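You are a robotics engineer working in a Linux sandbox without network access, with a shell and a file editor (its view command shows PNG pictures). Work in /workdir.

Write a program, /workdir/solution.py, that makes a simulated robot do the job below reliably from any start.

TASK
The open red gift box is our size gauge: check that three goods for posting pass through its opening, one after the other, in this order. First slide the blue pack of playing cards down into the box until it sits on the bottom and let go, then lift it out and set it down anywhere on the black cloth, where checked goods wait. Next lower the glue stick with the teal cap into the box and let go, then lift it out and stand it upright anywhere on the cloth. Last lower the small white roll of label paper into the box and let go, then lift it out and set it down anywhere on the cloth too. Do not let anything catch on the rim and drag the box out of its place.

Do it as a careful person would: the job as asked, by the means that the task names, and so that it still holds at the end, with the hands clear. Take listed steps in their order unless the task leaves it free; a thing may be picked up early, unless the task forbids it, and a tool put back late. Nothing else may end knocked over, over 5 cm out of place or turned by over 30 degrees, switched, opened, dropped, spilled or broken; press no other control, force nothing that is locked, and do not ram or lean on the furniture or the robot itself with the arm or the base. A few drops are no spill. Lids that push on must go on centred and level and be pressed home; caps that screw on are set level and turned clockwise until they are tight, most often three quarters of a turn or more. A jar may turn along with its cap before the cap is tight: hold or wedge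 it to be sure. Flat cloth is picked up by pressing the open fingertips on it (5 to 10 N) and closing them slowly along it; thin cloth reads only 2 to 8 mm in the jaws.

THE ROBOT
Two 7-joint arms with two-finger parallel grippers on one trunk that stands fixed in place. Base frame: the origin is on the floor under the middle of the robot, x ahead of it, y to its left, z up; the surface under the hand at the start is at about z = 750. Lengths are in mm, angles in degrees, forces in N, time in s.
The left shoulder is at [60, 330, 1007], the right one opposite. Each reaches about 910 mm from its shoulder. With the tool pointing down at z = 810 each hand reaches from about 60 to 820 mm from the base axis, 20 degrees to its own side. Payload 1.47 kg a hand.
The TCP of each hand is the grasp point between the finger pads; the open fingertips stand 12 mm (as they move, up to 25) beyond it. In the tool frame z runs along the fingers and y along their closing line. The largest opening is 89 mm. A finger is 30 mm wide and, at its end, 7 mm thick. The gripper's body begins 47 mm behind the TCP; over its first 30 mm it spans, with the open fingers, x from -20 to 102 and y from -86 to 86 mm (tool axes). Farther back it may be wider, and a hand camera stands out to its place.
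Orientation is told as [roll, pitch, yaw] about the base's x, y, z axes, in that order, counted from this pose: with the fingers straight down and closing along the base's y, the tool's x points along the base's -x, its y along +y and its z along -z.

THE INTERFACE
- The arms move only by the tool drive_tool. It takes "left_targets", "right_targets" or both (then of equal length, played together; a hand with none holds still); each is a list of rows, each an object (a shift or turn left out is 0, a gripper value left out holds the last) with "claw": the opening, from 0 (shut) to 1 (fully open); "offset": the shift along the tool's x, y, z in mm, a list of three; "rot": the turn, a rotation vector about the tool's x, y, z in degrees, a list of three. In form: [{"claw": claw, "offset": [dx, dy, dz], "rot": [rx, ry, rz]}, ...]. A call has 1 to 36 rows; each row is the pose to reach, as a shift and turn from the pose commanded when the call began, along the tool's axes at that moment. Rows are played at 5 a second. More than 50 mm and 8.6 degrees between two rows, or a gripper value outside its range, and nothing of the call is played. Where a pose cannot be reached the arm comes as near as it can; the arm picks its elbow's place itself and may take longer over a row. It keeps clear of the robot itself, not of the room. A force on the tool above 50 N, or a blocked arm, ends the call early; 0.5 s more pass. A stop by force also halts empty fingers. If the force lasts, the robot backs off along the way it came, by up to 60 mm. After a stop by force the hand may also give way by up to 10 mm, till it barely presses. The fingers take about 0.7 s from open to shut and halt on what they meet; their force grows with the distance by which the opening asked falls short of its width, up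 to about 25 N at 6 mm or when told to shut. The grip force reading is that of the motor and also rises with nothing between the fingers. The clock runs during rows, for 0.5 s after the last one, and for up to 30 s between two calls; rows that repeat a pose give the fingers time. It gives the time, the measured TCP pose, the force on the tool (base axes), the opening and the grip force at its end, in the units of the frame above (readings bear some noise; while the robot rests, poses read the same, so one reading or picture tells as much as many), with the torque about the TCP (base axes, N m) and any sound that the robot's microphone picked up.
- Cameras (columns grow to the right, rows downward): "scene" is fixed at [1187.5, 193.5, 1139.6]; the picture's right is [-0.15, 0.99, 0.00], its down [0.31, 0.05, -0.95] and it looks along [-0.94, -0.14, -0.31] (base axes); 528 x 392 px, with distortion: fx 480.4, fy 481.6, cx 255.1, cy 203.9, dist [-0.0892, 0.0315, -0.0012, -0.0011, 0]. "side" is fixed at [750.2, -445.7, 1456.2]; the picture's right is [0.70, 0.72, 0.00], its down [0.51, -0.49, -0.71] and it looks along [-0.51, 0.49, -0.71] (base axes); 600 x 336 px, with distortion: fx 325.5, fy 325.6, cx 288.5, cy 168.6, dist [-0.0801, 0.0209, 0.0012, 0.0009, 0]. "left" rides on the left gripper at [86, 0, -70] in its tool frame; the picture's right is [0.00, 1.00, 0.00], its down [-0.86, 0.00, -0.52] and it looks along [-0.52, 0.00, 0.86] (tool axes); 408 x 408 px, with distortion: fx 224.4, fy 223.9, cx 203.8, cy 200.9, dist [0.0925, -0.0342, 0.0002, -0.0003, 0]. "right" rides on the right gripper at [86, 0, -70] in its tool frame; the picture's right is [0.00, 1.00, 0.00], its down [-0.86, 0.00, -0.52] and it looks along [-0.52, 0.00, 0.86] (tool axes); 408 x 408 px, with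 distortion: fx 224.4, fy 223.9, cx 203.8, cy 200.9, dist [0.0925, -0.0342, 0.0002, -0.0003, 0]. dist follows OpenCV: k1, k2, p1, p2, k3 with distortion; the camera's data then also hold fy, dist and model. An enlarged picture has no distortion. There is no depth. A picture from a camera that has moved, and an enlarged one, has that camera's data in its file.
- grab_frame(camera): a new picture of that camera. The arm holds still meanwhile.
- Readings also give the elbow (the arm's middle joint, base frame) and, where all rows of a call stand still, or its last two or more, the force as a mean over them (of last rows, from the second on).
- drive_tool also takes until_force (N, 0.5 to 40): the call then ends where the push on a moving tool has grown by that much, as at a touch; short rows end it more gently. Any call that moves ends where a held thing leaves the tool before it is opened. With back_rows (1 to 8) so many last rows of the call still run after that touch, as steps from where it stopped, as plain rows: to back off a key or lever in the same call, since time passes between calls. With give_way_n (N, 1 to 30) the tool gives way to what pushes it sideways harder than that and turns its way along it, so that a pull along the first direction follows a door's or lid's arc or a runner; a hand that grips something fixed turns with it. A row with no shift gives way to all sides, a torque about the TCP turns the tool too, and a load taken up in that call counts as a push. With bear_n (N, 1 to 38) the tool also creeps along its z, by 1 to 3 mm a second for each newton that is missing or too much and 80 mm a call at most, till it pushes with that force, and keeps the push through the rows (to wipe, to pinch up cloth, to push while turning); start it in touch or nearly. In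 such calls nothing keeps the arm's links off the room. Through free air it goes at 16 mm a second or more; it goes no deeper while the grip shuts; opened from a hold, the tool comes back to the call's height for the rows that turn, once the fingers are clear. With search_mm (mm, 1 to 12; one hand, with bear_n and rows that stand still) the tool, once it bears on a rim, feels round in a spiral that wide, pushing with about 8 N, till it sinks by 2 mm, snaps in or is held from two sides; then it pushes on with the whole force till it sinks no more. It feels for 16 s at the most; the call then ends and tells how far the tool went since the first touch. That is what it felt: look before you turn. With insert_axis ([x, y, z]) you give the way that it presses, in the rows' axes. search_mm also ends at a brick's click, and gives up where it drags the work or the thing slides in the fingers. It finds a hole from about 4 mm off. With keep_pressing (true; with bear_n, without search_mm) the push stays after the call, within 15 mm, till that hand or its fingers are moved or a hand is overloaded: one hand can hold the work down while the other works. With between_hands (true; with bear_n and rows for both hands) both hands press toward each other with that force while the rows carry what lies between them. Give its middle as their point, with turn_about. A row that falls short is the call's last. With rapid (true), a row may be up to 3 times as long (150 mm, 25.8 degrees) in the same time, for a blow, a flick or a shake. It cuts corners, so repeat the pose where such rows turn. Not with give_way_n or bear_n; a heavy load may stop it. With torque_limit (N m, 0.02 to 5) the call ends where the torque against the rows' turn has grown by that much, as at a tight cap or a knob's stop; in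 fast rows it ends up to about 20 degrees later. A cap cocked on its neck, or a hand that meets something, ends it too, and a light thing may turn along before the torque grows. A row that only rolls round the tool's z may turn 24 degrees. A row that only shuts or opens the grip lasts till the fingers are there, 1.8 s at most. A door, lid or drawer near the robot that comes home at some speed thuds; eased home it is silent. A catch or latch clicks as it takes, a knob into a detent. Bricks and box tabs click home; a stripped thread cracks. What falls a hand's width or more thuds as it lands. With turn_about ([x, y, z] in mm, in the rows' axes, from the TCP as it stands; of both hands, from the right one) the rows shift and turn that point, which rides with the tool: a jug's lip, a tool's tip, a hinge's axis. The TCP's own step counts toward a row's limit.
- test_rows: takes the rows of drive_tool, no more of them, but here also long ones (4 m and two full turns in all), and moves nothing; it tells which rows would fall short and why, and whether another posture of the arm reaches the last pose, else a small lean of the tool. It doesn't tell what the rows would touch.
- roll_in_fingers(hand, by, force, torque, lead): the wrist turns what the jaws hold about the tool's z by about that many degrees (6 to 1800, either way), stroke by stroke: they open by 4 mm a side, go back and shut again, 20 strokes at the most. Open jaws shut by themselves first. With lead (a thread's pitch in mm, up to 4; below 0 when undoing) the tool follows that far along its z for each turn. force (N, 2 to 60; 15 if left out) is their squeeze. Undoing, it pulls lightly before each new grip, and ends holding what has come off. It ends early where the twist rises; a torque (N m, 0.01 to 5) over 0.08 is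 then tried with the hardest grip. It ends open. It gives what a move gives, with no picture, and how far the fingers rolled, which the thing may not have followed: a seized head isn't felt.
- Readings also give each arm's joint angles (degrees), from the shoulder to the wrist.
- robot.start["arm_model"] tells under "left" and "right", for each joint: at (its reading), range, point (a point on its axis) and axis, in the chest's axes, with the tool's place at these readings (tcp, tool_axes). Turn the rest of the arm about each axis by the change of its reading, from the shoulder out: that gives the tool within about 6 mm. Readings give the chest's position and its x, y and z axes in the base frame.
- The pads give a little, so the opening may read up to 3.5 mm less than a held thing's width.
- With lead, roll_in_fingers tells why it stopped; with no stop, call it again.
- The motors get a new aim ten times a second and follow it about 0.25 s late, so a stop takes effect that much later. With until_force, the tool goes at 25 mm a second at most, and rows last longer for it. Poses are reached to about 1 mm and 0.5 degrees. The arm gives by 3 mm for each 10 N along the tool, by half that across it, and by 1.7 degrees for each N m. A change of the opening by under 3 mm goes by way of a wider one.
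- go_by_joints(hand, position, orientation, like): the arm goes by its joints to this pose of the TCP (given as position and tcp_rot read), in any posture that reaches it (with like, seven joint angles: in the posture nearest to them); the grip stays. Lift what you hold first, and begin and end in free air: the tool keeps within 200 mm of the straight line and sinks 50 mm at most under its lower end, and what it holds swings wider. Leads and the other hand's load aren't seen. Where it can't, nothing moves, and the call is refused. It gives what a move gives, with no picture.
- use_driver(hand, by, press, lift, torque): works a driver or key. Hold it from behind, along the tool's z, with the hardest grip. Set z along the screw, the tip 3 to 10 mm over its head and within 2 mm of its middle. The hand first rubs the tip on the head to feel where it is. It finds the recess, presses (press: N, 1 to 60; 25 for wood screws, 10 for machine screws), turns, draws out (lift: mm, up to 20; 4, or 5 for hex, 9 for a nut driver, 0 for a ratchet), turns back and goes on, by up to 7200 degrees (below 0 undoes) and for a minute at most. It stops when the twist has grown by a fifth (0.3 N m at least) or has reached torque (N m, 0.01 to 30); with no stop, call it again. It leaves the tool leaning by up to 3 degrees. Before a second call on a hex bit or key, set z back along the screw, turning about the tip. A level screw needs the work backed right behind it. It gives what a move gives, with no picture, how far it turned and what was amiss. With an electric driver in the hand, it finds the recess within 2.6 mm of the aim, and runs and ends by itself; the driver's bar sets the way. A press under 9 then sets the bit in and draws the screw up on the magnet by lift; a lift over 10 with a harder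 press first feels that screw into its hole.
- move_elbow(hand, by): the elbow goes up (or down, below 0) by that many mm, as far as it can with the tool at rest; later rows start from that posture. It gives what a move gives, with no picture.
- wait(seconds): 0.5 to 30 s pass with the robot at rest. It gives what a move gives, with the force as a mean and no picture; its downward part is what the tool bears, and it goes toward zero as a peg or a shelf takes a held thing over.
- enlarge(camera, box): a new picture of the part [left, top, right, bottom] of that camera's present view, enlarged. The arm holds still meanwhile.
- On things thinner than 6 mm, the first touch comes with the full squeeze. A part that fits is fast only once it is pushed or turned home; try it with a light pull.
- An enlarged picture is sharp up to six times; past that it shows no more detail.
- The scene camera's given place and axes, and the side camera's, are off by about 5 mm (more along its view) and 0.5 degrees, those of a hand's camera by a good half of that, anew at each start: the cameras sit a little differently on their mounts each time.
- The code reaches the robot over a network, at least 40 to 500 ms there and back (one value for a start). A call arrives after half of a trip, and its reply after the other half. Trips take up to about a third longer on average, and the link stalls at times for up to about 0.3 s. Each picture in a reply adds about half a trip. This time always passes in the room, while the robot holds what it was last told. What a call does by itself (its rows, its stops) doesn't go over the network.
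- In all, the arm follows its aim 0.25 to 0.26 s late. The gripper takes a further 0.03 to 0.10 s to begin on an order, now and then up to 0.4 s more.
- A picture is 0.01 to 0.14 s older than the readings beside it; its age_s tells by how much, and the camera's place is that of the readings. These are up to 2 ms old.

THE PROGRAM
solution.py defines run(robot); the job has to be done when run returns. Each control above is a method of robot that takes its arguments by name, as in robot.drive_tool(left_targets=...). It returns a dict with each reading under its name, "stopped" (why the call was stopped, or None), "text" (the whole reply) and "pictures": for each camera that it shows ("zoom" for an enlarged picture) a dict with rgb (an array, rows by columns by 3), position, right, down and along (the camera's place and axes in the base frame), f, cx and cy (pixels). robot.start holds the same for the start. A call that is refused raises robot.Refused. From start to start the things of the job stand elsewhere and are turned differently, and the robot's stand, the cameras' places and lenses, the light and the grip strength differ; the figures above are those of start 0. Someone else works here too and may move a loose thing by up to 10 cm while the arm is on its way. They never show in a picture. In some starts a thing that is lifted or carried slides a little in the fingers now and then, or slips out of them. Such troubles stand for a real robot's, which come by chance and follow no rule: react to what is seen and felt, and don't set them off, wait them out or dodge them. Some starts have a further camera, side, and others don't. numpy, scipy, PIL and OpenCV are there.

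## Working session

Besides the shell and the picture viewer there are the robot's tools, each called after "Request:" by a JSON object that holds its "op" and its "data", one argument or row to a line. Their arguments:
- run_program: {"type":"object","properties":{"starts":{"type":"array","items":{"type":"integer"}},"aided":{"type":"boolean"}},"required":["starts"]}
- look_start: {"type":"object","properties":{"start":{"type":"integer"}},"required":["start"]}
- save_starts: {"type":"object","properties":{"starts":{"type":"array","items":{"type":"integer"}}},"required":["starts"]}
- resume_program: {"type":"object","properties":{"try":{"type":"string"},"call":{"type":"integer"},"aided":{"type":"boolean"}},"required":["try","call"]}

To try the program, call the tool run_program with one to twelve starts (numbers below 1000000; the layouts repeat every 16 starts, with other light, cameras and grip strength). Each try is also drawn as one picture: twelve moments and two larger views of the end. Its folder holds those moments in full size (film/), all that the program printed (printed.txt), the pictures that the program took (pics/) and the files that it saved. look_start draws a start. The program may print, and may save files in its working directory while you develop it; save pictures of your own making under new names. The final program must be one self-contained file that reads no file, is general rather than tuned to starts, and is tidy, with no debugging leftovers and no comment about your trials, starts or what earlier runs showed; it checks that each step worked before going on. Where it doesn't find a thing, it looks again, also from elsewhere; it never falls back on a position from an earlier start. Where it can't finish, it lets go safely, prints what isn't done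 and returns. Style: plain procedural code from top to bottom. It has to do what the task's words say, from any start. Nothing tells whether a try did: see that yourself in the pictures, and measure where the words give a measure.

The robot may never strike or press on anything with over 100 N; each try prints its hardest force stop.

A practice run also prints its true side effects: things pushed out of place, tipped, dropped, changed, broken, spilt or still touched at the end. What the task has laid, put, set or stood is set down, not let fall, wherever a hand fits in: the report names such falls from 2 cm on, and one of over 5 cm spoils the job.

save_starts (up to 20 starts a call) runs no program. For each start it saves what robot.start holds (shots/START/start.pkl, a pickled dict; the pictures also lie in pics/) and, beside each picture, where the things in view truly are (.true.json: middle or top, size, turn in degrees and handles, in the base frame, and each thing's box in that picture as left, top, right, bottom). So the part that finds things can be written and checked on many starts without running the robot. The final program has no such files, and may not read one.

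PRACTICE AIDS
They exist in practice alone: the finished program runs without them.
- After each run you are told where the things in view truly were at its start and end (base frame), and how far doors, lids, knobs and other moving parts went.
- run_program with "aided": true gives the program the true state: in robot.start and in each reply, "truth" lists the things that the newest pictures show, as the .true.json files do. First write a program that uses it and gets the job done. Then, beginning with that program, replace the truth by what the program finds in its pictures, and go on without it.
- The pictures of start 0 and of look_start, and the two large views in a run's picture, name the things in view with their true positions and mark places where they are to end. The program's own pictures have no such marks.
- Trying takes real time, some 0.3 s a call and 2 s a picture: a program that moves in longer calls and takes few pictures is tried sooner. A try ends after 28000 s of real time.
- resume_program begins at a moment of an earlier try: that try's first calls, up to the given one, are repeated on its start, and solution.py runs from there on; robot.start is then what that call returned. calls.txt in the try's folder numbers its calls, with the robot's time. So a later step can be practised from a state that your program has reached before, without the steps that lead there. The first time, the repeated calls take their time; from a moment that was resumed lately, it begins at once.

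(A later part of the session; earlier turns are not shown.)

```bash
cd /workdir; wc -l src/*.py; cat build.sh; cat src/a_head.py src/b_vision.py
```

```text
  123 src/a_head.py
  251 src/b_vision.py
  149 src/c_motion.py
  213 src/d_world.py
  210 src/e_plan.py
  201 src/f_job.py
  104 src/z_dev.py
 1251 total
cd /workdir; cat src/[a-f]_*.py > solution.py; if [ "$1" = dev ]; then sed "s/^#FAULTS/$2/" src/z_dev.py >> solution.py; fi; python3 -m py_compile solution.py
"""Pass the cards, the glue stick and the label roll through the gift box, then onto the cloth."""
from itertools import product

import cv2
import numpy as np
from scipy import ndimage
from scipy.optimize import least_squares, minimize
from scipy.spatial.transform import Rotation

TABLE = 750.0
FLOOR = TABLE + 4.0
RIM = TABLE + 42.0
HANDS = ("right", "left")
SHOULDER = {"right": np.array([60.0, -330.0]), "left": np.array([60.0, 330.0])}
REACH = (230.0, 685.0)
FULL_OPEN = 89.0
GOODS = ("cards", "glue", "roll")
WORDS = {"cards": "the pack of cards", "glue": "the glue stick", "roll": "the label roll", "box": "the gift box"}


# ---------------------------------------------------------------- geometry

def turn(axes, angles):
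    return Rotation.from_euler(axes, angles, degrees=True).as_matrix()


def tool_axes(yaw, tilt=0.0):
    """Tool axes for a heading and a tilt about the closing line; a tilt above 0 raises the camera's side."""
    return turn("ZY", [yaw, tilt]) @ np.diag([-1.0, 1.0, -1.0])


def heading(v):
    return float(np.degrees(np.arctan2(v[1], v[0])))


def unit(angle):
    return np.array([np.cos(np.radians(angle)), np.sin(np.radians(angle)), 0.0])


def wrap(angle, period=360.0):
    return (angle + period / 2) % period - period / 2


def apart(a, b):
    return float(np.linalg.norm(np.asarray(a)[:2] - np.asarray(b)[:2]))


def at_height(p, z):
    return np.array([p[0], p[1], z], float)


def tip_length(opening):
    """How far the fingertips stand beyond the TCP: they advance on an arc as they shut."""
    return float(np.sqrt(55.0 ** 2 - (opening / 2 - 9.0) ** 2) - 30.0)


def block(xs, ys, zs):
    return np.array([[x, y, z] for x in xs for y in ys for z in zs], float)


def barrel(*rings):
    return np.array([radius * unit(a) + [0, 0, z] for radius, z in rings for a in range(0, 360, 18)])


# Convex parts of each thing about its middle, with the colour that each part shows.
PARTS = {
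    "cards": [("blue", block((-33, 33), (-46, 46), (-9.5, 9.5)))],
    "glue": [("label", barrel((12, -48.5), (12, -35))), ("print", barrel((12, -35), (12, -30))),
             ("label", barrel((12, -30), (12, 9))), ("teal", barrel((12.3, 9), (12.3, 43), (9, 47), (3, 48.5)))],
    "roll": [("paper", barrel((15.5, -26), (15.5, 26)))],
    "box": [("red", block((-65.5, 65.5), (-55.5, 55.5), (-21, 21))), ("lining", block((-63.5, 63.5), (-53.5, 53.5), (21,)))],
}
CORNERS = {name: np.vstack([points for _, points in parts]) for name, parts in PARTS.items()}
SIZES = {"cards": (66.0, 92.0, 19.0), "glue": (24.7, 24.7, 97.0), "roll": (31.0, 31.0, 52.0)}
# The ways each thing can rest, the usual one first: its axes, and the turn after which it looks the same.
RESTS = {
    "cards": {"flat": (np.eye(3), 180), "side": (turn("y", 90), 180), "end": (turn("x", 90), 180)},
    "glue": {"upright": (np.eye(3), 0), "lying": (turn("y", 90), 360)},
    "roll": {"lying": (turn("y", 90), 180), "upright": (np.eye(3), 0)},
    "box": {"flat": (np.eye(3), 180)},
}


def resting(name, rest, xy, yaw, ground, lean=(0.0, 0.0)):
    """A thing that rests at a place, level or leaning, as a record with its middle and axes."""
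    axes = turn("ZYX", [yaw, *lean]) @ RESTS[name][rest][0]
    return {"name": name, "rest": rest, "yaw": float(yaw), "ground": ground, "lean": tuple(lean),
            "at": at_height(xy, ground - (CORNERS[name] @ axes[2]).min()), "axes": axes}


def corners(thing):
    return CORNERS[thing["name"]] @ thing["axes"].T + thing["at"]


def footprint(thing):
    """Points a few mm apart round the thing's outline, seen from above."""
    hull = cv2.convexHull(corners(thing)[:, :2].astype(np.float32))[:, 0].astype(float)
    return outline(hull)


def outline(polygon):
    return np.vstack([np.linspace(a, b, int(apart(a, b) / 4) + 2) for a, b in zip(polygon, np.roll(polygon, -1, axis=0))])


def box_opening(box):
    return np.array([[62, 52, 21], [-62, 52, 21], [-62, -52, 21], [62, -52, 21]]) @ box["axes"].T + box["at"]


def beyond_wall(points, box):
    """How far each point lies outside the box's walls, seen from above; below 0 inside."""
    local = (np.asarray(points)[..., :2] - box["at"][:2]) @ box["axes"][:2, :2]
    return (np.abs(local) - [64, 54]).max(axis=-1)


def over_wall(thing, box):
    """How far a thing reaches across a wall of the box; below 0 if it is all inside or all outside."""
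    beyond = beyond_wall(footprint(thing), box)
    return min(beyond.max(), -beyond.min())


def ground_at(p, box):
    return FLOOR if box is not None and beyond_wall(p, box) < 0 else TABLE


# ---------------------------------------------------------------- pictures

def wood_tone(rgb):
    """Colour ratios and brightness of the table's wood, the reference for all other colours."""
    pixels = rgb[:230].reshape(-1, 3) + 2.0
    u, v = np.log(pixels[:, 0] / pixels[:, 1]), np.log(pixels[:, 2] / pixels[:, 1])
    wood = (u > 0.0) & (u < 0.7) & (u - v > 0.28) & (v < -0.1) & (pixels[:, 1] > 35)
    if wood.sum() < 4000:
        return np.array([0.30, -0.38, 95.0])
    return np.array([np.median(u[wood]), np.median(v[wood]), np.median(pixels[wood, 1])])


def project(view, points):
    local = (points - view["at"]) @ view["axes"]
    return local[:, :2] / np.maximum(local[:, 2:], 5.0) * view["f"] + view["centre"]


def on_plane(view, pixel, z):
    ray = view["axes"] @ np.append((np.asarray(pixel) - view["centre"]) / view["f"], 1.0)
    return view["at"] + ray * (z - view["at"][2]) / min(ray[2], -0.05)


def paint(image, pixels, value, origin=(0, 0)):
    hull = cv2.convexHull(np.round(np.clip(pixels - origin, -2000, 2000) * 16).astype(np.int32))
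    cv2.fillConvexPoly(image, hull, value, shift=4)


def finger_zone(view, tcp, axes, opening):
    """The part of a hand camera's picture in which its own gripper may show."""
    zone = np.zeros(view["size"], np.uint8)
    tip, inner = tip_length(opening), opening / 2
    for side in (-1, 1):
        plate = block((-19, 19), (side * (inner - 4), side * (inner + 17)), (tip + 4, tip - 45))
        links = block((-22, 22), (side * (inner - 4), side * (inner + 30)), (tip - 34,))
        links = np.vstack([links, block((-22, 22), (side * 4, side * 92), (-50,))])
        for part in (plate, links):
            paint(zone, project(view, part @ axes.T + tcp), 1)
    return zone > 0


def ramp(value, edge, width):
    return np.clip((value - edge) / width, -1.0, 1.0)


def without_print(rate, size):
    """Close over the lettering and highlights inside a coloured patch."""
    rate = cv2.morphologyEx(rate.astype(np.float32), cv2.MORPH_CLOSE, np.ones((size, size)))
    return np.where(ndimage.binary_erosion(ndimage.binary_fill_holes(rate > 0), iterations=2), 1.0, rate)


def read_picture(picture, tone, mount, tcp, axes, opening):
    """Straighten a hand camera's picture and rate each pixel from -1 to 1 for each colour."""
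    rgb, f = picture["rgb"], picture["f"]
    lens = np.array([[f, 0, picture["cx"]], [0, picture.get("fy", f), picture["cy"]], [0, 0, 1]])
    plain = np.array([[f, 0, picture["cx"]], [0, f, picture["cy"]], [0, 0, 1]])
    maps = cv2.initUndistortRectifyMap(lens, np.array(picture.get("dist", np.zeros(5)), float), None, plain,
                                       rgb.shape[1::-1], cv2.CV_32FC1)
    image = cv2.remap(cv2.GaussianBlur(rgb.astype(np.float32), (0, 0), 0.6), *maps, cv2.INTER_LINEAR) + 2.0
    shown = cv2.remap(np.ones(rgb.shape[:2], np.float32), *maps, cv2.INTER_LINEAR) > 0.99
    camera = np.column_stack([picture["right"], picture["down"], picture["along"]])
    view = {"at": picture["position"] + axes @ mount, "axes": camera, "f": f, "size": rgb.shape[:2],
            "centre": np.array([picture["cx"], picture["cy"]]), "tcp": tcp, "tool": axes}
    body_edge = project(view, tcp + np.array([[24.0, 0.0, -47.0]]) @ axes.T)[0, 1]
    shown[int(body_edge) - 12:] = False

    glare = ramp(image.min(axis=2), 236, 6)
    u = np.log(image[..., 0] / image[..., 1]) - tone[0] + 0.30
    v = np.log(image[..., 2] / image[..., 1]) - tone[1] - 0.37
    light = image[..., 1] / tone[2]
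    blue = np.minimum(ramp(np.minimum(v - u, 1.6 * v), 0.30, 0.16), ramp(image[..., 2] / tone[2], 0.22, 0.08))
    teal = np.minimum.reduce([ramp(-u, 0.25, 0.2), ramp(-u - 2 * v, 0.1, 0.2), ramp(light, 0.25, 0.08)])
    red = np.minimum(ramp(u, 0.62, 0.15), ramp(image[..., 0] / tone[2], 0.45, 0.1))
    grey = np.minimum.reduce([ramp(v - u, -0.40, 0.1), -blue, -teal])
    lining = np.maximum(np.minimum(grey, ramp(light, 0.72, 0.1)), glare)
    paper = np.maximum(np.minimum(ramp(v - u, -0.33, 0.1), np.minimum(lining, ramp(light, 1.0, 0.2))), glare)
    blue, teal = without_print(blue, 9), without_print(teal, 3)

    zone = finger_zone(view, tcp, axes, opening)
    finger = zone & (light < 0.8) & (np.maximum(blue, teal) < 0)
    view["shown"] = shown & ~ndimage.binary_dilation(finger, iterations=2)
    view["open"] = shown & ~zone
    view["light"] = light
    view["wood"] = (np.abs(u - 0.30) < 0.16) & (np.abs(v + 0.40) < 0.2)
    view["dark"] = (np.abs(u) < 0.2) & (np.abs(v - 0.05) < 0.2) & (light < 0.72)
    covered = np.maximum(blue, teal) > 0
    view["bare"] = view["wood"] | view["dark"] | (red > 0)
    rates = {"blue": np.where(red > 0, 0, blue), "teal": teal, "paper": np.where(red > 0, 0, paper),
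             "label": np.where(teal > 0, 0.5, np.where(red > 0, 0, lining)),
             "print": np.where(teal > 0, 1.0, np.minimum(lining, 0)),
             "red": np.where(covered, 0, red), "lining": np.where(covered | view["dark"], 0, lining)}
    view["rates"] = {colour: (rate * view["shown"]).astype(np.float32) for colour, rate in rates.items()}
    return view


def cover(view, thing):
    """The window of the picture around a thing, and in it the number of the part that each pixel shows."""
    shapes = [project(view, points @ thing["axes"].T + thing["at"]) for _, points in PARTS[thing["name"]]]
    limit = np.array(view["size"][::-1])
    low = np.clip(np.vstack(shapes).min(axis=0) - 10, 0, limit - 1).astype(int)
    high = np.clip(np.vstack(shapes).max(axis=0) + 11, low + 1, limit).astype(int)
    labels = np.zeros((high - low)[::-1], np.uint8)
    for number, pixels in enumerate(shapes, 1):
        paint(labels, pixels, number, low)
    return np.s_[low[1]:high[1], low[0]:high[0]], labels


def agreement(view, thing):
    window, labels = cover(view, thing)
    return sum(float(view["rates"][colour][window][labels == number].sum())
               for number, (colour, _) in enumerate(PARTS[thing["name"]], 1))


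def fit(view, build, start, steps):
    """Vary the numbers that build a thing until its outline agrees best with the picture."""
    best = np.array(start, float)
    for scale in (1.0, 0.3):
        simplex = np.vstack([best, best + np.diag(steps) * scale])
        best = minimize(lambda x: -agreement(view, build(x)), best, method="Nelder-Mead",
                        options={"initial_simplex": simplex, "xatol": 0.1, "fatol": 2.0, "maxfev": 80 * len(best)}).x
    return judge(view, build(best))


def judge(view, thing):
    """Add how much of the thing is in view, how well it is filled, and what lies around it."""
    window, labels = cover(view, thing)
    shown, inside = view["shown"][window], labels > 0
    whole = cv2.contourArea(cv2.convexHull(project(view, corners(thing)).astype(np.float32)))
    ring = ndimage.binary_dilation(inside, iterations=7) & ~ndimage.binary_dilation(inside, iterations=2) & shown
    rates = [view["rates"][colour][window] for colour, _ in PARTS[thing["name"]]]
    rated = sum(np.abs(rate[labels == number]).sum() for number, rate in enumerate(rates, 1))
    key = view["rates"][KEY_COLOUR[thing["name"]]][window]
    thing["ray"] = thing["at"] - view["at"]
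    thing["seen"] = min(1.0, (inside & shown).sum() / max(whole, 1.0))
    thing["score"] = agreement(view, thing)
    thing["fill"] = thing["score"] / max(rated, 1.0)
    thing["spill"] = float((key[ring] > 0).mean()) if ring.any() else 1.0
    thing["alone"] = float(view["bare"][window][ring].mean()) if ring.any() else 0.0
    return thing


KEY_COLOUR = {"cards": "blue", "glue": "teal", "roll": "paper", "box": "lining"}
KEY_AREA = {"cards": (500, 18000), "glue": (150, 3000), "roll": (350, 4500), "box": (3500, 40000)}


def fit_resting(view, name, rest, xy, yaw, ground):
    if RESTS[name][rest][1] == 0:
        return fit(view, lambda x: resting(name, rest, x, 0.0, ground), xy[:2], [6, 6])
    return fit(view, lambda x: resting(name, rest, x[:2], x[2], ground), [xy[0], xy[1], yaw], [6, 6, 10])


def fits_at_blob(view, name, pixel, box):
    """The best level fits, for each way of resting, to a patch of the thing's colour."""
    for rest, (_, period) in RESTS[name].items():
        guesses = []
        for yaw in range(0, max(period, 1), 20):
            model = resting(name, rest, (0, 0), yaw, TABLE)
            patch = model["axes"] @ PARTS[name][-1][1].mean(axis=0)
            xy = on_plane(view, pixel, model["at"][2] + patch[2]) - patch
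            guesses.append(resting(name, rest, xy, yaw, ground_at(xy, box)))
        guesses.sort(key=lambda guess: -agreement(view, guess))
        for guess in guesses[:2]:
            yield fit_resting(view, name, rest, guess["at"], guess["yaw"], guess["ground"])


def propped_fits(view, level, box):
    """Fits for a good that has fallen on the rim of the box: lying on top of it, or leaning on it."""
    name, rest = level["name"], level["rest"]
    both_ways = float(name == "cards")
    yield fit_resting(view, name, rest, on_plane(view, project(view, level["at"][None])[0], RIM + 10), level["yaw"], RIM)
    for lean in [(25, 0), (-25, 0)] + [(0, 25), (0, -25)] * (name == "cards"):
        yield fit(view, lambda x: resting(name, rest, x[:2], x[2], level["ground"], np.clip(x[3:], -60, 60) * [1, both_ways]),
                  [*level["at"][:2], level["yaw"], *lean], [6, 6, 10, 10, 10])


def best_fit(view, name, pixel, box):
    """The likeliest pose for a patch of the thing's colour. Nothing level stands across a wall of the box."""
    def worth(thing):
        propped = any(thing["lean"]) or thing["ground"] == RIM
        possible = box is None or (over_wall(thing, box) > -8 if propped else over_wall(thing, box) < 6)
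        usual = 0.97 if propped else 1.2 if thing["rest"] == next(iter(RESTS[name])) else 1.0
        return thing["score"] * usual * (1.0 if possible else 0.5)

    fits = list(fits_at_blob(view, name, pixel, box))
    if box is not None and abs(over_wall(max(fits, key=worth), box)) < 60:
        best = max(fits, key=worth)
        if over_wall(best, box) > 3 or best["spill"] > 0.15 or best["rest"] in ("side", "end"):
            flat = [thing for thing in fits if thing["rest"] in ("flat", "lying")]
            fits += propped_fits(view, max(flat, key=lambda thing: thing["score"]), box)
    return max(fits, key=worth)


def candidates(view, name, box=None):
    """The best fit at each patch of the thing's colour that has about the thing's size."""
    mask = cv2.morphologyEx((view["rates"][KEY_COLOUR[name]] > 0).astype(np.uint8), cv2.MORPH_OPEN, np.ones((3, 3)))
    count, _, stats, middles = cv2.connectedComponentsWithStats(mask)
    found = []
    for i in range(1, count):
        place = on_plane(view, middles[i], TABLE + 25)
        depth = (place - view["at"]) @ view["axes"][:, 2]
        area = stats[i, cv2.CC_STAT_AREA] * (depth / view["f"]) ** 2
        if depth < 520 and place[0] > 120 and KEY_AREA[name][0] < area < KEY_AREA[name][1]:
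            found.append(best_fit(view, name, middles[i], box))
    return found


def silhouette(view, shapes, grow):
    """The pixels that convex shapes cover, each given by its corners, and grow pixels more."""
    mask = np.zeros(view["size"], np.uint8)
    for points in shapes:
        if ((points - view["at"]) @ view["axes"][:, 2]).min() > 10:
            paint(mask, project(view, points), 1)
    return ndimage.binary_dilation(mask, iterations=grow)


def hide(view, mask):
    view["shown"] = view["shown"] & ~mask
    for rate in view["rates"].values():
        rate[mask] = 0


def roll_in_box(view, box):
    """On the box's white bottom the white roll shows as the brightest patch, with a sharp edge all round."""
    inside = ndimage.binary_erosion(silhouette(view, [box_opening(box)], 1), iterations=4) & view["shown"]
    if judge(view, dict(box))["seen"] < 0.8 or apart(view["at"], box["at"]) > 0.75 * (view["at"][2] - RIM):
        return None
    shade = np.log(view["light"])
    around = ndimage.gaussian_filter(shade * inside, 3) / np.maximum(ndimage.gaussian_filter(inside * 1.0, 3), 1e-3)
    rate = 0.7 * ramp(shade, around + 0.006, 0.04) + 0.3 * ramp(shade, np.percentile(shade[inside], 78), 0.1)
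    bright = dict(view, rates={"paper": (rate * inside).astype(np.float32)})
    guesses = []
    for x in np.arange(-48, 49, 6):
        for y in np.arange(-39, 40, 6):
            xy = box["at"] + box["axes"] @ [x, y, 0]
            guesses += [resting("roll", "lying", xy, box["yaw"] + yaw, FLOOR) for yaw in range(0, 180, 30)]
            guesses.append(resting("roll", "upright", xy, 0, FLOOR))
    guesses = [guess for guess in guesses if beyond_wall(corners(guess), box).max() < 3]
    guesses.sort(key=lambda guess: -agreement(bright, guess))
    fits = [fit_resting(bright, "roll", guess["rest"], guess["at"], guess["yaw"], FLOOR) for guess in guesses[:8]]
    roll = max(fits, key=lambda thing: thing["score"])
    roll["edge"] = edge_share(view, shade, roll)
    return roll if roll["edge"] > 0.5 else None


def edge_share(view, shade, thing):
    """The share of a thing's outline along which the picture turns sharply darker towards the outside."""
    window, labels = cover(view, thing)
    depth = ndimage.distance_transform_edt(labels) - ndimage.distance_transform_edt(labels == 0)
    slope = sum(a * b for a, b in zip(np.gradient(shade[window]), np.gradient(ndimage.gaussian_filter(depth, 1.5))))
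    return float((ndimage.maximum_filter(slope, 5)[np.abs(depth) <= 1] > 0.022).mean())
```

```bash
cd /workdir; cat src/c_motion.py src/d_world.py
```

```text
# ---------------------------------------------------------------- moving

class Setback(Exception):
    """A step did not work out; the job looks again and tries anew."""


def other(hand):
    return "left" if hand == "right" else "right"


def tool_pose(state, hand):
    now = state["now"]
    return np.array(now[hand + "_position"], float), turn("xyz", now[hand + "_tcp_rot"]) @ tool_axes(0)


def yaw_and_tilt(axes):
    return heading(axes[:, 1]) - 90, float(np.degrees(np.arctan2(axes[2, 0], -axes[2, 2])))


def opening_of(state, hand):
    return float(state["now"][hand + "_gripper_width"])


def bearing(hand, p):
    return heading(np.asarray(p)[:2] - SHOULDER[hand])


def wrist_turn(hand, p, yaw):
    """The hand's turn against its arm, 0 to 360; the last joint has its ends at both ends of that span."""
    return (yaw - bearing(hand, p)) % 360


def reaches(hand, p, yaw=None, tilt=0.0):
    """Whether the arm works well at this place and, if a heading is given, with the hand turned so."""
    if not (REACH[0] <= apart(p, SHOULDER[hand]) <= REACH[1] and apart(p, SHOULDER[other(hand)]) > 260 and p[0] > 170):
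        return False
    if yaw is None:
        return True
    wrist = at_height(p, 0) - 270 * tool_axes(yaw, tilt)[:, 2]
    return abs(wrist_turn(hand, wrist, yaw) - 180) < 165 - abs(tilt) / 2 and reaches(hand, wrist)


def arc(hand, a, b, share):
    """A point on the way from a to b, which curves round the shoulder."""
    radius = (1 - share) * apart(a, SHOULDER[hand]) + share * apart(b, SHOULDER[hand])
    angle = (1 - share) * bearing(hand, a) + share * bearing(hand, b)
    return at_height(SHOULDER[hand], (1 - share) * a[2] + share * b[2]) + radius * unit(angle)


def drive(state, hand, rows, **options):
    """Play rows, and notice when a held thing is gone afterwards."""
    state["now"] = state["robot"].drive_tool(**{hand + "_targets": rows}, **options)
    held, stopped = state["held"], state["now"]["stopped"]
    if held and held["hand"] == hand and opening_of(state, hand) < held["width"] - 12:
        state["held"] = None
        tcp, axes = tool_pose(state, hand)
        fallen = resting(held["name"], held["rest"], tcp, heading(axes @ held["axes"][:, 1]) - 90, TABLE)
        state["things"][held["name"]] = dict(fallen, unsure=True)
        set_fingers(state, hand, held["width"] + 6)
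        raise Setback(WORDS[held["name"]] + " slipped out of the fingers")
    return stopped


def move(state, hand, goal, yaw=None, tilt=0.0, opening=None, pace=46.0, touch=None):
    """Go to a pose at up to pace mm a row. With touch, stop at that force; tells whether it was stopped."""
    start, axes = tool_pose(state, hand)
    yaw0, tilt0 = yaw_and_tilt(axes)
    yaw = yaw0 if yaw is None else yaw
    swing = wrist_turn(hand, goal, yaw) - wrist_turn(hand, start, yaw0) + bearing(hand, goal) - bearing(hand, start)
    if abs(wrap(yaw - yaw0)) < 8 and apart(start, goal) < 30:
        swing = wrap(yaw - yaw0)
    length = 16 * max(np.linalg.norm(arc(hand, start, goal, s + 1 / 16) - arc(hand, start, goal, s)) for s in (0, 15 / 16))
    count = max(1, int(np.ceil(max(length / pace, np.hypot(swing, tilt - tilt0) / 8.0))))
    speeds = np.ones(count) if touch else np.r_[1 / 3, 2 / 3, np.ones(max(count - 2, 0)), 0.6, 0.3, 0.1, 0.0]
    shares = np.cumsum(speeds) / speeds.sum()
    for part in np.array_split(shares, int(np.ceil(len(shares) / 36))):
        here, axes = tool_pose(state, hand)
        rows = []
        for share in part:
            wanted = tool_axes(yaw0 + swing * share, tilt0 + (tilt - tilt0) * share)
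            row = {"offset": (axes.T @ (arc(hand, start, goal, share) - here)).tolist(),
                   "rot": Rotation.from_matrix(axes.T @ wanted).as_rotvec(degrees=True).tolist()}
            if opening is not None:
                row["claw"] = min(1.0, opening / FULL_OPEN)
            rows.append(row)
        stopped = drive(state, hand, rows, **({"until_force": touch} if touch else {}))
        if stopped and touch:
            return True
        if stopped:
            raise Setback("the arm was stopped on its way: " + stopped)
    here, axes = tool_pose(state, hand)
    if np.linalg.norm(here - goal) > 12 or abs(wrap(yaw_and_tilt(axes)[0] - yaw)) > 6:
        raise Setback("the " + hand + " arm fell short of a pose")
    return False


def move_exactly(state, hand, goal, yaw, tilt=0.0):
    for _ in range(3):
        here, axes = tool_pose(state, hand)
        if np.linalg.norm(here - goal) < 1.2 and abs(wrap(yaw_and_tilt(axes)[0] - yaw)) < 0.7:
            return
        move(state, hand, goal, yaw, tilt)


def rise(state, hand, z):
    here, axes = tool_pose(state, hand)
    if here[2] < z - 3:
        move(state, hand, at_height(here, z), *yaw_and_tilt(axes), pace=30.0)


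def set_fingers(state, hand, opening):
    drive(state, hand, [{"claw": min(1.0, opening / FULL_OPEN)}] * 2)


def passing_height(state, hand, goal, tilt):
    """The lowest TCP height at which the hand passes over all along its way, even if its load slides."""
    here, axes = tool_pose(state, hand)
    way = np.array([arc(hand, here, goal, share)[:2] for share in np.linspace(0, 1, 25)])
    tilts = np.linspace(yaw_and_tilt(axes)[1], tilt, 7)
    points, held = obstacles(state), state["held"]
    near = np.linalg.norm(points[:, None, :2] - way, axis=2).min(axis=1) < (85 if np.abs(tilts).max() < 15 else 200)
    top = max([TABLE + (20 if held else 97)] + points[near, 2].tolist())
    depth = max(part[4] for each in tilts for part in hand_parts(25.0, each, held))
    # A load can slide by as much as it stands above the fingertips.
    slide = tip_length(held["width"]) - corners(held)[:, 2].min() if held else 0.0
    return top + depth + max(20.0, min(slide, 50.0) + 5)


def travel(state, hand, goal, yaw, tilt=0.0, opening=None):
    """Up, across and down to a pose in free air, with the other arm out of the way. A load stays at passing height."""
    if state["active"] != hand:
        park(state, other(hand))
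        state["active"] = hand
    safe = passing_height(state, hand, goal, tilt)
    rise(state, hand, safe)
    move(state, hand, at_height(goal, max(goal[2], safe)), yaw, tilt, opening, pace=36.0 if state["held"] else 46.0)
    if goal[2] < safe - 3 and not state["held"]:
        move(state, hand, goal, yaw, tilt)


def park(state, hand):
    spot = np.array([280.0, np.sign(SHOULDER[hand][1]) * 560, TABLE + 290])
    here, axes = tool_pose(state, hand)
    if np.linalg.norm(here - spot) > 30:
        twist = np.clip(wrist_turn(hand, here, yaw_and_tilt(axes)[0]), 70, 290)
        rise(state, hand, TABLE + 210)
        move(state, hand, spot, bearing(hand, spot) + twist)


# ---------------------------------------------------------------- what is where

CELL = 5.0
GRID = np.stack(np.meshgrid(np.arange(100, 1000, CELL), np.arange(-800, 800, CELL), indexing="ij"), axis=-1)
UNSEEN, WOOD, DARK, CLUTTER, BEHIND = range(5)


def cell_of(p):
    index = np.round((np.asarray(p)[..., :2] - GRID[0, 0]) / CELL).astype(int)
    return tuple(np.moveaxis(np.clip(index, 0, np.array(GRID.shape[:2]) - 1), -1, 0))


def carried(held, view):
    """The held thing as it stands in the room."""
    return dict(held, at=view["tcp"] + view["tool"] @ held["at"], axes=view["tool"] @ held["axes"])


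def map_surface(state, view, shapes):
    """Enter in the table's map what this view shows as bare wood, dark cloth or something else."""
    kinds = np.where(view["dark"], DARK, np.where(view["wood"], WOOD, CLUTTER)).astype(np.uint8)
    kinds = cv2.medianBlur(kinds, 5)
    kinds[silhouette(view, shapes, 8)] = BEHIND
    kinds[~view["open"]] = UNSEEN
    points = np.c_[GRID.reshape(-1, 2), np.full(GRID[..., 0].size, TABLE)]
    pixels = np.round(project(view, points)).astype(int)
    steep = np.linalg.norm(points[:, :2] - view["at"][:2], axis=1) < 1.4 * (view["at"][2] - TABLE)
    valid = steep & np.all((pixels >= 0) & (pixels < view["size"][::-1]), axis=1)
    seen = np.zeros(len(points), np.uint8)
    seen[valid] = kinds[pixels[valid, 1], pixels[valid, 0]]
    seen = seen.reshape(GRID.shape[:2])
    fresh = (seen != UNSEEN) & ((seen != BEHIND) | (state["map"] == CLUTTER))
    state["map"][fresh] = seen[fresh]


def cloth_depth(state):
    """For each cell of the map, how far it lies inside the free part of the cloth."""
    dark = ndimage.binary_closing((state["map"] == DARK) & (GRID[..., 0] > 280))
    labels, count = ndimage.label(ndimage.binary_opening(dark, iterations=3))
    sizes = np.bincount(labels.ravel())[1:] * CELL ** 2
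    if count == 0 or sizes.max() < 20000:
        return np.zeros(dark.shape)
    return ndimage.distance_transform_edt(labels == 1 + sizes.argmax()) * CELL


def plausible(thing, expected):
    """Whether a fit can be trusted; more is asked of a thing that turns up where it was not expected."""
    if expected:
        return thing["fill"] > 0.5 and thing["spill"] < 0.3 and thing["alone"] > 0.5
    return thing["fill"] > 0.6 and thing["spill"] < 0.1 and thing["alone"] > 0.85 and thing["seen"] > 0.75


def recognise(state, view, name):
    """The thing in this view, or None. Its last known place is tried as well as all patches of its colour."""
    known, box = state["things"].get(name), state["things"].get("box") if name != "box" else None
    options = [thing for thing in candidates(view, name, box) if thing["seen"] > 0.75]
    if known and judge(view, dict(known))["seen"] > (0.3 if name == "box" else 0.7):
        again = fit_resting(view, name, known["rest"], known["at"], known["yaw"], ground_at(known["at"], box))
        if box is None or over_wall(again, box) < 6:
            options.append(dict(again, score=again["score"] * 1.15))
    distances = [apart(thing["at"], known["at"]) if known else np.inf for thing in options]
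    options = [thing for thing, distance in zip(options, distances) if plausible(thing, distance < 160)
               and (distance < 250 or not known or known.get("lost"))]
    if name == "roll" and not options and known and box and (known["ground"] == FLOOR or known.get("unsure")):
        return roll_in_box(view, box)
    return max(options, key=lambda thing: thing["score"] * np.sum(thing["ray"] ** 2), default=None)


def discount_lining(view, box):
    """Keep the box's white lining from counting as label or paper; gives the pixels where it shows."""
    lined = silhouette(view, [box_opening(box)] if box else [], 3)
    for colour in ("label", "paper"):
        view["rates"][colour][lined & (view["rates"]["teal"] < 0)] = 0
    return lined


def take_in(state, hand, picture):
    """Update the things and the map from a hand camera's picture; gives the view and the names seen in it."""
    if hand not in state["tone"]:
        state["tone"][hand] = wood_tone(picture["rgb"])
    view = read_picture(picture, state["tone"][hand], state["mount"].get(hand, np.zeros(3)),
                        *tool_pose(state, hand), opening_of(state, hand))
    things, held = state["things"], state["held"]
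    shapes, seen = [], set()
    lined = discount_lining(view, things.get("box"))
    if held:
        # Against the white lining, the glue stick shows too little of itself to tell a swing.
        on_white = lined[silhouette(view, [corners(carried(held, view))], 3)].any()
        if held["name"] != "roll":
            measure_hold(held, view, may_swing=held["name"] == "cards" or not on_white)
        shapes.append(corners(carried(held, view)))
        hide(view, silhouette(view, shapes, 5))
    for name in ("box",) + GOODS:
        if held and held["name"] == name:
            continue
        thing = recognise(state, view, name)
        if thing:
            things[name] = thing
            seen.add(name)
        if name in things:
            shapes.append(corners(things[name]))
            view["bare"] = view["bare"] | silhouette(view, shapes[-1:], 3)
        if thing and name == "box":
            discount_lining(view, thing)
        if thing and name == "glue":
            hide(view, silhouette(view, shapes[-1:], 3))
    map_surface(state, view, shapes)
    return view, seen


def look(state, hand):
    return take_in(state, hand, state["robot"].grab_frame(camera=hand)["pictures"][hand])[1]


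def measure_hold(held, view, may_swing):
    """Follow how the held thing has slid or swung between the fingers; small differences are the camera's own."""
    down = view["tool"].T @ [0, 0, -1.0]
    pads = np.array([0, 0, tip_length(held["width"]) - 12])
    play = 12.0 if held["name"] == "cards" else 0.0

    def build(x):
        swing = turn("y", np.clip(x[3], -45, 45) if may_swing else 0.0)
        shift = x[0] * down + np.clip(x[1], -play, play) * np.cross([0, 1, 0], down) + [0, np.clip(x[2], -3, 3), 0]
        return carried(dict(held, at=pads + swing @ (held["at"] - pads) + shift, axes=swing @ held["axes"]), view)

    slide = max(np.arange(-21, SIZES[held["name"]][2] / 2 + 6, 3.0), key=lambda slide: agreement(view, build([slide, 0, 0, 0])))
    thing = max((fit(view, build, [slide, 0, 0, swing], [3, 3, 2, 5]) for swing in (0, -15, 15)), key=lambda t: t["score"])
    at, axes = view["tool"].T @ (thing["at"] - view["tcp"]) * [1, 0, 1], view["tool"].T @ thing["axes"]
    swung = np.degrees(Rotation.from_matrix(axes @ held["axes"].T).magnitude())
    held["measured"] = at, axes, thing["fill"]
    if thing["fill"] < 0.6 or thing["score"] < 1.05 * agreement(view, carried(held, view)):
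        return
    if swung > (7 if held["name"] == "glue" else 3.5):
        held["axes"] = axes
    elif np.all(np.abs(at - held["at"]) < [3.5, 1, 6]):
        return
    held["at"] = at


def look_from_above(state, hand, p, yaw, height=150.0, opening=None, slant=0.0):
    """Put the hand's camera nearly straight over a place, or slant mm short of that, and look."""
    spot = at_height(p, TABLE + height) + (35 + 0.13 * height - slant) * unit(yaw)
    limit = REACH[1] + 10 - max(0.0, height - 150) * 0.3
    radius = np.clip(apart(spot, SHOULDER[hand]), REACH[0], limit)
    spot = at_height(SHOULDER[hand], spot[2]) + radius * unit(bearing(hand, spot))
    twist = np.clip(wrist_turn(hand, p, yaw) + bearing(hand, p) - bearing(hand, spot), 20, 340)
    travel(state, hand, spot, bearing(hand, spot) + twist, opening=opening)
    return look(state, hand)


def lookouts(state, near):
    """Places from which to search the table: round the last known place first, then everywhere."""
    hands = [state["held"]["hand"]] if state["held"] else sorted(HANDS, key=lambda hand: hand != state["active"])
    if near is not None:
        hand = next((hand for hand in hands if apart(near, SHOULDER[hand]) < REACH[1] + 60), hands[0])
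        twists = sorted((90, 180, 270), key=lambda twist: abs(twist - present_twist(state, hand)))
        for twist in twists:
            yield hand, near, bearing(hand, near) + twist
    for hand in hands:
        inward = -np.sign(SHOULDER[hand][1])
        for angle, radius in ((45, 400), (40, 620), (5, 620), (5, 380), (-35, 380), (-25, 620)):
            yield hand, at_height(SHOULDER[hand], 0) + radius * unit(inward * angle), inward * angle + 180


def present_twist(state, hand):
    here, axes = tool_pose(state, hand)
    return wrist_turn(hand, here, yaw_and_tilt(axes)[0])


def search(state, name):
    known = state["things"].get(name)
    for count, (hand, p, yaw) in enumerate(lookouts(state, known["at"] if known else None)):
        if known and count == 3:
            known["lost"] = True
        if name in look_from_above(state, hand, p, yaw, 260.0):
            return
    raise Setback(WORDS[name] + " is not to be found")


def survey_cloth(state):
    """Look at the cloth from above, searching for it first if need be."""
    for hand, p, yaw in lookouts(state, None):
        if cloth_depth(state).any():
            break
        look_from_above(state, hand, p, yaw, 260.0)
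    if not cloth_depth(state).any():
        raise Setback("the black cloth is not to be found")
    middle = GRID[cloth_depth(state) > 0].mean(axis=0)
    hand = state["held"]["hand"] if state["held"] else min(HANDS, key=lambda hand: apart(middle, SHOULDER[hand]))
    twist = 310 if present_twist(state, hand) > 180 else 50
    look_from_above(state, hand, middle - [70, 0], bearing(hand, middle) + twist, 270.0)


def calibrate(state, hand, name):
    """Find how the hand's camera sits on its mount: seen from several sides, a thing must be at one place."""
    if reaches(hand, state["things"]["box"]["at"]):
        name = "box"
    first, second = (270, 90) if present_twist(state, hand) > 180 else (90, 270)
    terms, places = [np.c_[np.zeros((3, 2)), 0.15 * np.eye(3)]], [np.zeros(3)]
    for twist, slant in [(first, 0), (second, 0)] + [(second, 130)] * (name == "box"):
        p = state["things"][name]["at"]
        if name not in look_from_above(state, hand, p, bearing(hand, p) + twist, 165.0, FULL_OPEN, slant):
            search(state, name)
            return
        ray = state["things"][name]["ray"]
        terms.append(np.c_[np.eye(2), np.c_[-np.eye(2), ray[:2] / ray[2]] @ tool_pose(state, hand)[1]])
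        places.append(state["things"][name]["at"][:2])
    terms, places = np.vstack(terms), np.concatenate(places)
    solution = np.linalg.lstsq(terms, places, rcond=None)[0]
    if np.linalg.norm(solution[2:]) < 11 and np.abs(terms @ solution - places).max() < 3:
        state["mount"][hand] = solution[2:]
        state["things"][name]["at"][:2] = solution[:2]
```

```bash
cd /workdir; cat src/e_plan.py
```

```text
# ---------------------------------------------------------------- room for the hand

def obstacles(state, without=None):
    """Points (x, y, height of the top) on the outlines of everything that stands on the table."""
    clutter = ndimage.binary_opening(state["map"] == CLUTTER, iterations=2) & (GRID[..., 0] > 280)
    outlines = [(GRID[clutter & ~ndimage.binary_erosion(clutter)], TABLE + 75)]
    for name, thing in state["things"].items():
        if name != without and not (state["held"] and state["held"]["name"] == name):
            outlines.append((footprint(thing), corners(thing)[:, 2].max()))
        if name == "box":
            outlines.append((outline(box_opening(thing)[:, :2]), RIM))
    return np.vstack([np.c_[points, np.full(len(points), top)] for points, top in outlines])


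def hand_parts(opening, tilt, load=None):
    """Blocks round the fingers, the rest of the hand and its load: x from, x to, y from, y to, depth below the TCP."""
    tip, inner = tip_length(opening), opening / 2
    blocks = [block((-15, 15), (inner, inner + 8.5), (tip - 24, tip)),
              block((-15, 15), (inner, inner + 14.5), (tip - 43, tip - 24)),
              block((-18, 18), (0, inner + 32), (-47, tip - 43)),
              block((-22, 22), (0, 86), (-77, -47)),
              block((0, 102), (0, 45), (-95, -47)),
              block((-45, 45), (0, 62), (-130, -77)),
              block((-48, 48), (0, 50), (-220, -130))]
    if load:
        blocks.append(corners(load))
    level = [points @ tool_axes(0, tilt).T @ tool_axes(0) for points in blocks]
    return [(p[:, 0].min(), p[:, 0].max(), p[:, 1].min(), p[:, 1].max(), p[:, 2].max()) for p in level]


def clearance(points, tcp, yaw, tilt, opening, load=None):
    """The least sideways gap between the obstacles and the hand, with its load, as it comes down to a pose."""
    parts = hand_parts(opening, tilt, load)
    if max(part[4] for part in parts[2:7]) > tcp[2] - TABLE - 14:
        return -100.0
    local = (points - tcp) @ tool_axes(yaw)
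    gap = 100.0
    for x0, x1, y0, y1, depth in parts:
        x, y, _ = local[local[:, 2] < depth + 2].T
        dx, dy = np.maximum(x0 - x, x - x1), np.maximum(y0 - np.abs(y), np.abs(y) - y1)
        distances = np.hypot(np.maximum(dx, 0), np.maximum(dy, 0)) + np.minimum(np.maximum(dx, dy), 0)
        gap = min(gap, distances.min(initial=gap))
    return gap


def strain(state, hand, p, yaw):
    """A cost for turning the hand far, and most of all for turning it near the ends of its last joint."""
    twist = wrist_turn(hand, p, yaw)
    return 0.004 * abs(twist - present_twist(state, hand)) + 0.25 * max(0.0, abs(twist - 180) - 140)


def ways_to_grip(thing):
    """Heading, tilt and shift from the middle for each way of closing on the thing, with its width there and a cost."""
    name, size = thing["name"], SIZES[thing["name"]]
    if thing["rest"] == "upright":
        return [(yaw, 0.0, 0.0, size[0], 0.0) for yaw in range(0, 360, 15)]
    ways = []
    for k in range(3):
        if abs(thing["axes"][2, k]) < 0.3 and size[k] < 70 and (name == "cards" or k > 0):
            by_ends = name == "roll" and k == 2
            step = 4.5 if by_ends else 0.13 * max(size)
            for yaw in heading(thing["axes"][:, k]) + np.array([-90, 90]):
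                for tilt in (0.0, -25.0, 55.0) if name == "glue" else (0.0,):
                    ways += [(yaw, tilt, n * step, size[k], 2.0 * by_ends + 2.0 * abs(n)) for n in (0, -1, 1, -2, 2)]
    return ways


def plan_grips(state, hand, thing):
    """The grips on a thing for which this hand has room: deep ones, or else ones that stay above the box's rim."""
    points = obstacles(state, without=thing["name"])
    points = points[np.linalg.norm(points[:, :2] - thing["at"][:2], axis=1) < 260]
    top = corners(thing)[:, 2].max()
    depths = [(max(thing["ground"] + 2.5, top - 48), 0.0)]
    if depths[0][0] < RIM + 2.5 < (top - 7 if thing["rest"] in ("upright", "side", "end") else thing["at"][2] - 3):
        depths.append((RIM + 2.5, 12.0))
    grips = []
    for (yaw, tilt, shift, width, cost), (tips, shallow) in product(ways_to_grip(thing), depths):
        # The middle of the pads' ends goes to the chosen point of the thing.
        ends = at_height(thing["at"] + shift * unit(yaw), tips + 15 * abs(np.sin(np.radians(tilt))))
        tcp = ends - tip_length(width) * tool_axes(yaw, tilt)[:, 2]
        if not reaches(hand, tcp, yaw, tilt):
            continue
        options = []
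        for play in (12.0, 8.0, 5.5, 3.5):
            opening = min(FULL_OPEN, width + 2 * play)
            gap = clearance(points, tcp, yaw, tilt, opening)
            if gap > 2:
                options.append((min(gap, play) + 0.1 * min(gap, 25), opening))
        if options:
            value, opening = max(options)
            grips.append({"hand": hand, "tcp": tcp, "yaw": yaw, "tilt": tilt, "width": width, "opening": opening,
                          "value": value - cost - shallow - strain(state, hand, tcp, yaw)})
    return grips


def plan_nudge(state, hand, thing):
    """Where to press on a thing with the shut fingertips, and how far to draw it to give the fingers room."""
    box, points = state["things"]["box"], obstacles(state, without=thing["name"])
    if beyond_wall(thing["at"], box) < 0:
        way = box["at"] - thing["at"]
    else:
        gaps = np.linalg.norm(points[:, None, :2] - footprint(thing), axis=2).min(axis=1)
        way = thing["at"] - points[gaps < gaps.min() + 6].mean(axis=0)
    length, way = np.clip(np.linalg.norm(way[:2]), 10, 28), unit(heading(way))
    lowest = resting(thing["name"], thing["rest"], thing["at"], 0, thing["ground"])
    nudges = []
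    for back, twist in product(np.arange(-12, 13, 2.0), range(0, 360, 15)):
        yaw = heading(way) + twist
        tcp = at_height(thing["at"] - back * way, corners(lowest)[:, 2].max() + tip_length(0))
        # What rolls moves half as far as the fingertips, whose end must stay over it.
        cover = back + 15 * abs(np.cos(np.radians(twist))) + 6 * abs(np.sin(np.radians(twist))) - 3
        draw = min(length, cover) * 2 if thing["rest"] == "lying" else length
        if draw > 8 and reaches(hand, tcp, yaw) and min(clearance(points, tcp + s * draw * way, yaw, 0.0, 0.0) for s in (0, 1)) > 2.5:
            nudges.append((draw - 0.8 * abs(back) - strain(state, hand, tcp, yaw), tuple(tcp), yaw, tuple(draw * way)))
    return max(nudges, default=None)


def hold_from(thing, tcp, axes):
    """The thing in the tool's frame, once the shutting fingers have centred and squared it."""
    local = axes.T @ thing["axes"]
    across = local[:, np.argmax(np.abs(local[1]))]
    square = Rotation.align_vectors([[0, np.sign(across[1]), 0]], [across])[0].as_matrix()
    return dict(thing, at=axes.T @ (thing["at"] - tcp) * [1, 0, 1], axes=square @ local)


def levelling_tilt(hold):
    """The tilt of the hand that brings the held thing level for its way of resting."""
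    up = hold["axes"] @ RESTS[hold["name"]][hold["rest"]][0][2]
    return float(np.degrees(np.arctan2(up[0], -up[2])))


def landing(hold, xy, yaw, ground):
    """The TCP at which the held thing, levelled, has its middle over xy and just touches the ground."""
    tilt = levelling_tilt(hold)
    parts = hand_parts(hold["width"], tilt, hold)
    return at_height(np.asarray(xy)[:2] - (tool_axes(yaw, tilt) @ hold["at"])[:2], ground + max(parts[0][4], parts[-1][4]))


def spots(state, hand, hold, goal):
    """Places for the goal (box, cloth or table), each with its ground, a value and the hand's headings there."""
    things = state["things"]
    if goal == "box":
        return [(things["box"]["at"][:2], FLOOR, 0.0, things["box"]["yaw"] + np.arange(0, 360, 90))]
    radius = np.linalg.norm((corners(hold) - hold["at"])[:, :2], axis=1).max()
    depth = cloth_depth(state)
    if goal == "cloth":
        value = np.where(depth > radius + 12, 0.3 * np.minimum(depth, max(radius + 25, 75)), -np.inf)
        value -= 0.02 * np.linalg.norm(GRID - SHOULDER[hand], axis=-1)
    else:
        # Bare wood between the things and the cloth is certain to be table top.
        span = np.vstack([GRID[depth > 0], state["trodden"]]).astype(np.float32)
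        inside = np.zeros(depth.shape, np.uint8)
        paint(inside, (span - GRID[0, 0])[:, ::-1] / CELL, 1)
        room = ndimage.distance_transform_edt(ndimage.binary_closing(state["map"] == WOOD, iterations=2)) * CELL
        value = np.where((room > radius + 15) & (inside > 0), 0.2 * np.minimum(room, radius + 50), -np.inf)
        value -= 0.03 * np.max([np.linalg.norm(GRID - SHOULDER[each], axis=-1) for each in HANDS], axis=0)
    for name, thing in things.items():
        if name != hold["name"]:
            gap = np.linalg.norm(GRID - thing["at"][:2], axis=-1) - radius - {"box": 86, "cards": 57}.get(name, 30)
            value = np.where(gap > 10, value + 0.25 * np.minimum(gap, 70), -np.inf)
    found = []
    for index in np.argsort(-value, axis=None)[:np.isfinite(value).sum()]:
        xy = GRID.reshape(-1, 2)[index]
        usable = all(reaches(each, xy) for each in (HANDS if goal == "shared" else (hand,)))
        if usable and all(apart(xy, spot[0]) > 25 for spot in found):
            found.append((xy, TABLE + (2.0 if goal == "cloth" else 0.0), value.flat[index],
                          bearing(hand, xy) + np.arange(45, 330, 30)))
        if len(found) == 12:
            break
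    return found


def plan_landing(state, hand, hold, goal):
    """The best place and heading at which this hand can set the thing down, or None."""
    points, tilt = obstacles(state, without=hold["name"]), levelling_tilt(hold)
    if not -45 < tilt < 72 or (goal == "box" and abs(tilt) > 20):
        return None
    landings = []
    for xy, ground, value, yaws in spots(state, hand, hold, goal):
        near = points[np.linalg.norm(points[:, :2] - xy, axis=1) < 280]
        for yaw in yaws:
            tcp = landing(hold, xy, yaw, ground)
            gap = clearance(near, tcp, yaw, tilt, hold["width"] + 12, hold) if reaches(hand, tcp, yaw, tilt) else 0
            if gap > (2 if goal == "box" else 10):
                landings.append({"xy": xy, "ground": ground, "yaw": yaw,
                                 "value": value + 0.4 * min(gap, 30) - strain(state, hand, tcp, yaw)})
    return max(landings, key=lambda place: place["value"], default=None)


def plan_transfer(state, name, goal):
    """The grip to take the thing with and where to: the goal, or else a free place from which it can go on."""
    thing = state["things"][name]
    grips = [grip for hand in HANDS for grip in plan_grips(state, hand, thing)]
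    grips.sort(key=lambda grip: 0.01 * apart(thing["at"], SHOULDER[grip["hand"]]) - grip["value"]
               - 2 * (grip["hand"] == state["active"]))
    rest = "upright" if name == "glue" else thing["rest"]
    steps = [(goal, rest), ("shared", rest)]
    if rest != thing["rest"]:
        steps += [("table", rest), ("table", thing["rest"])]
    for target, rest in steps:
        tried = set()
        for grip in grips:
            hold = dict(hold_from(thing, grip["tcp"], tool_axes(grip["yaw"], grip["tilt"])), width=grip["width"], rest=rest)
            kind = (grip["hand"], grip["width"], round(levelling_tilt(hold) / 10), round(hold["at"][0] / 8))
            if kind not in tried and plan_landing(state, grip["hand"], hold, target):
                return dict(grip, target=target, rest=rest)
            tried.add(kind)
    return None
```

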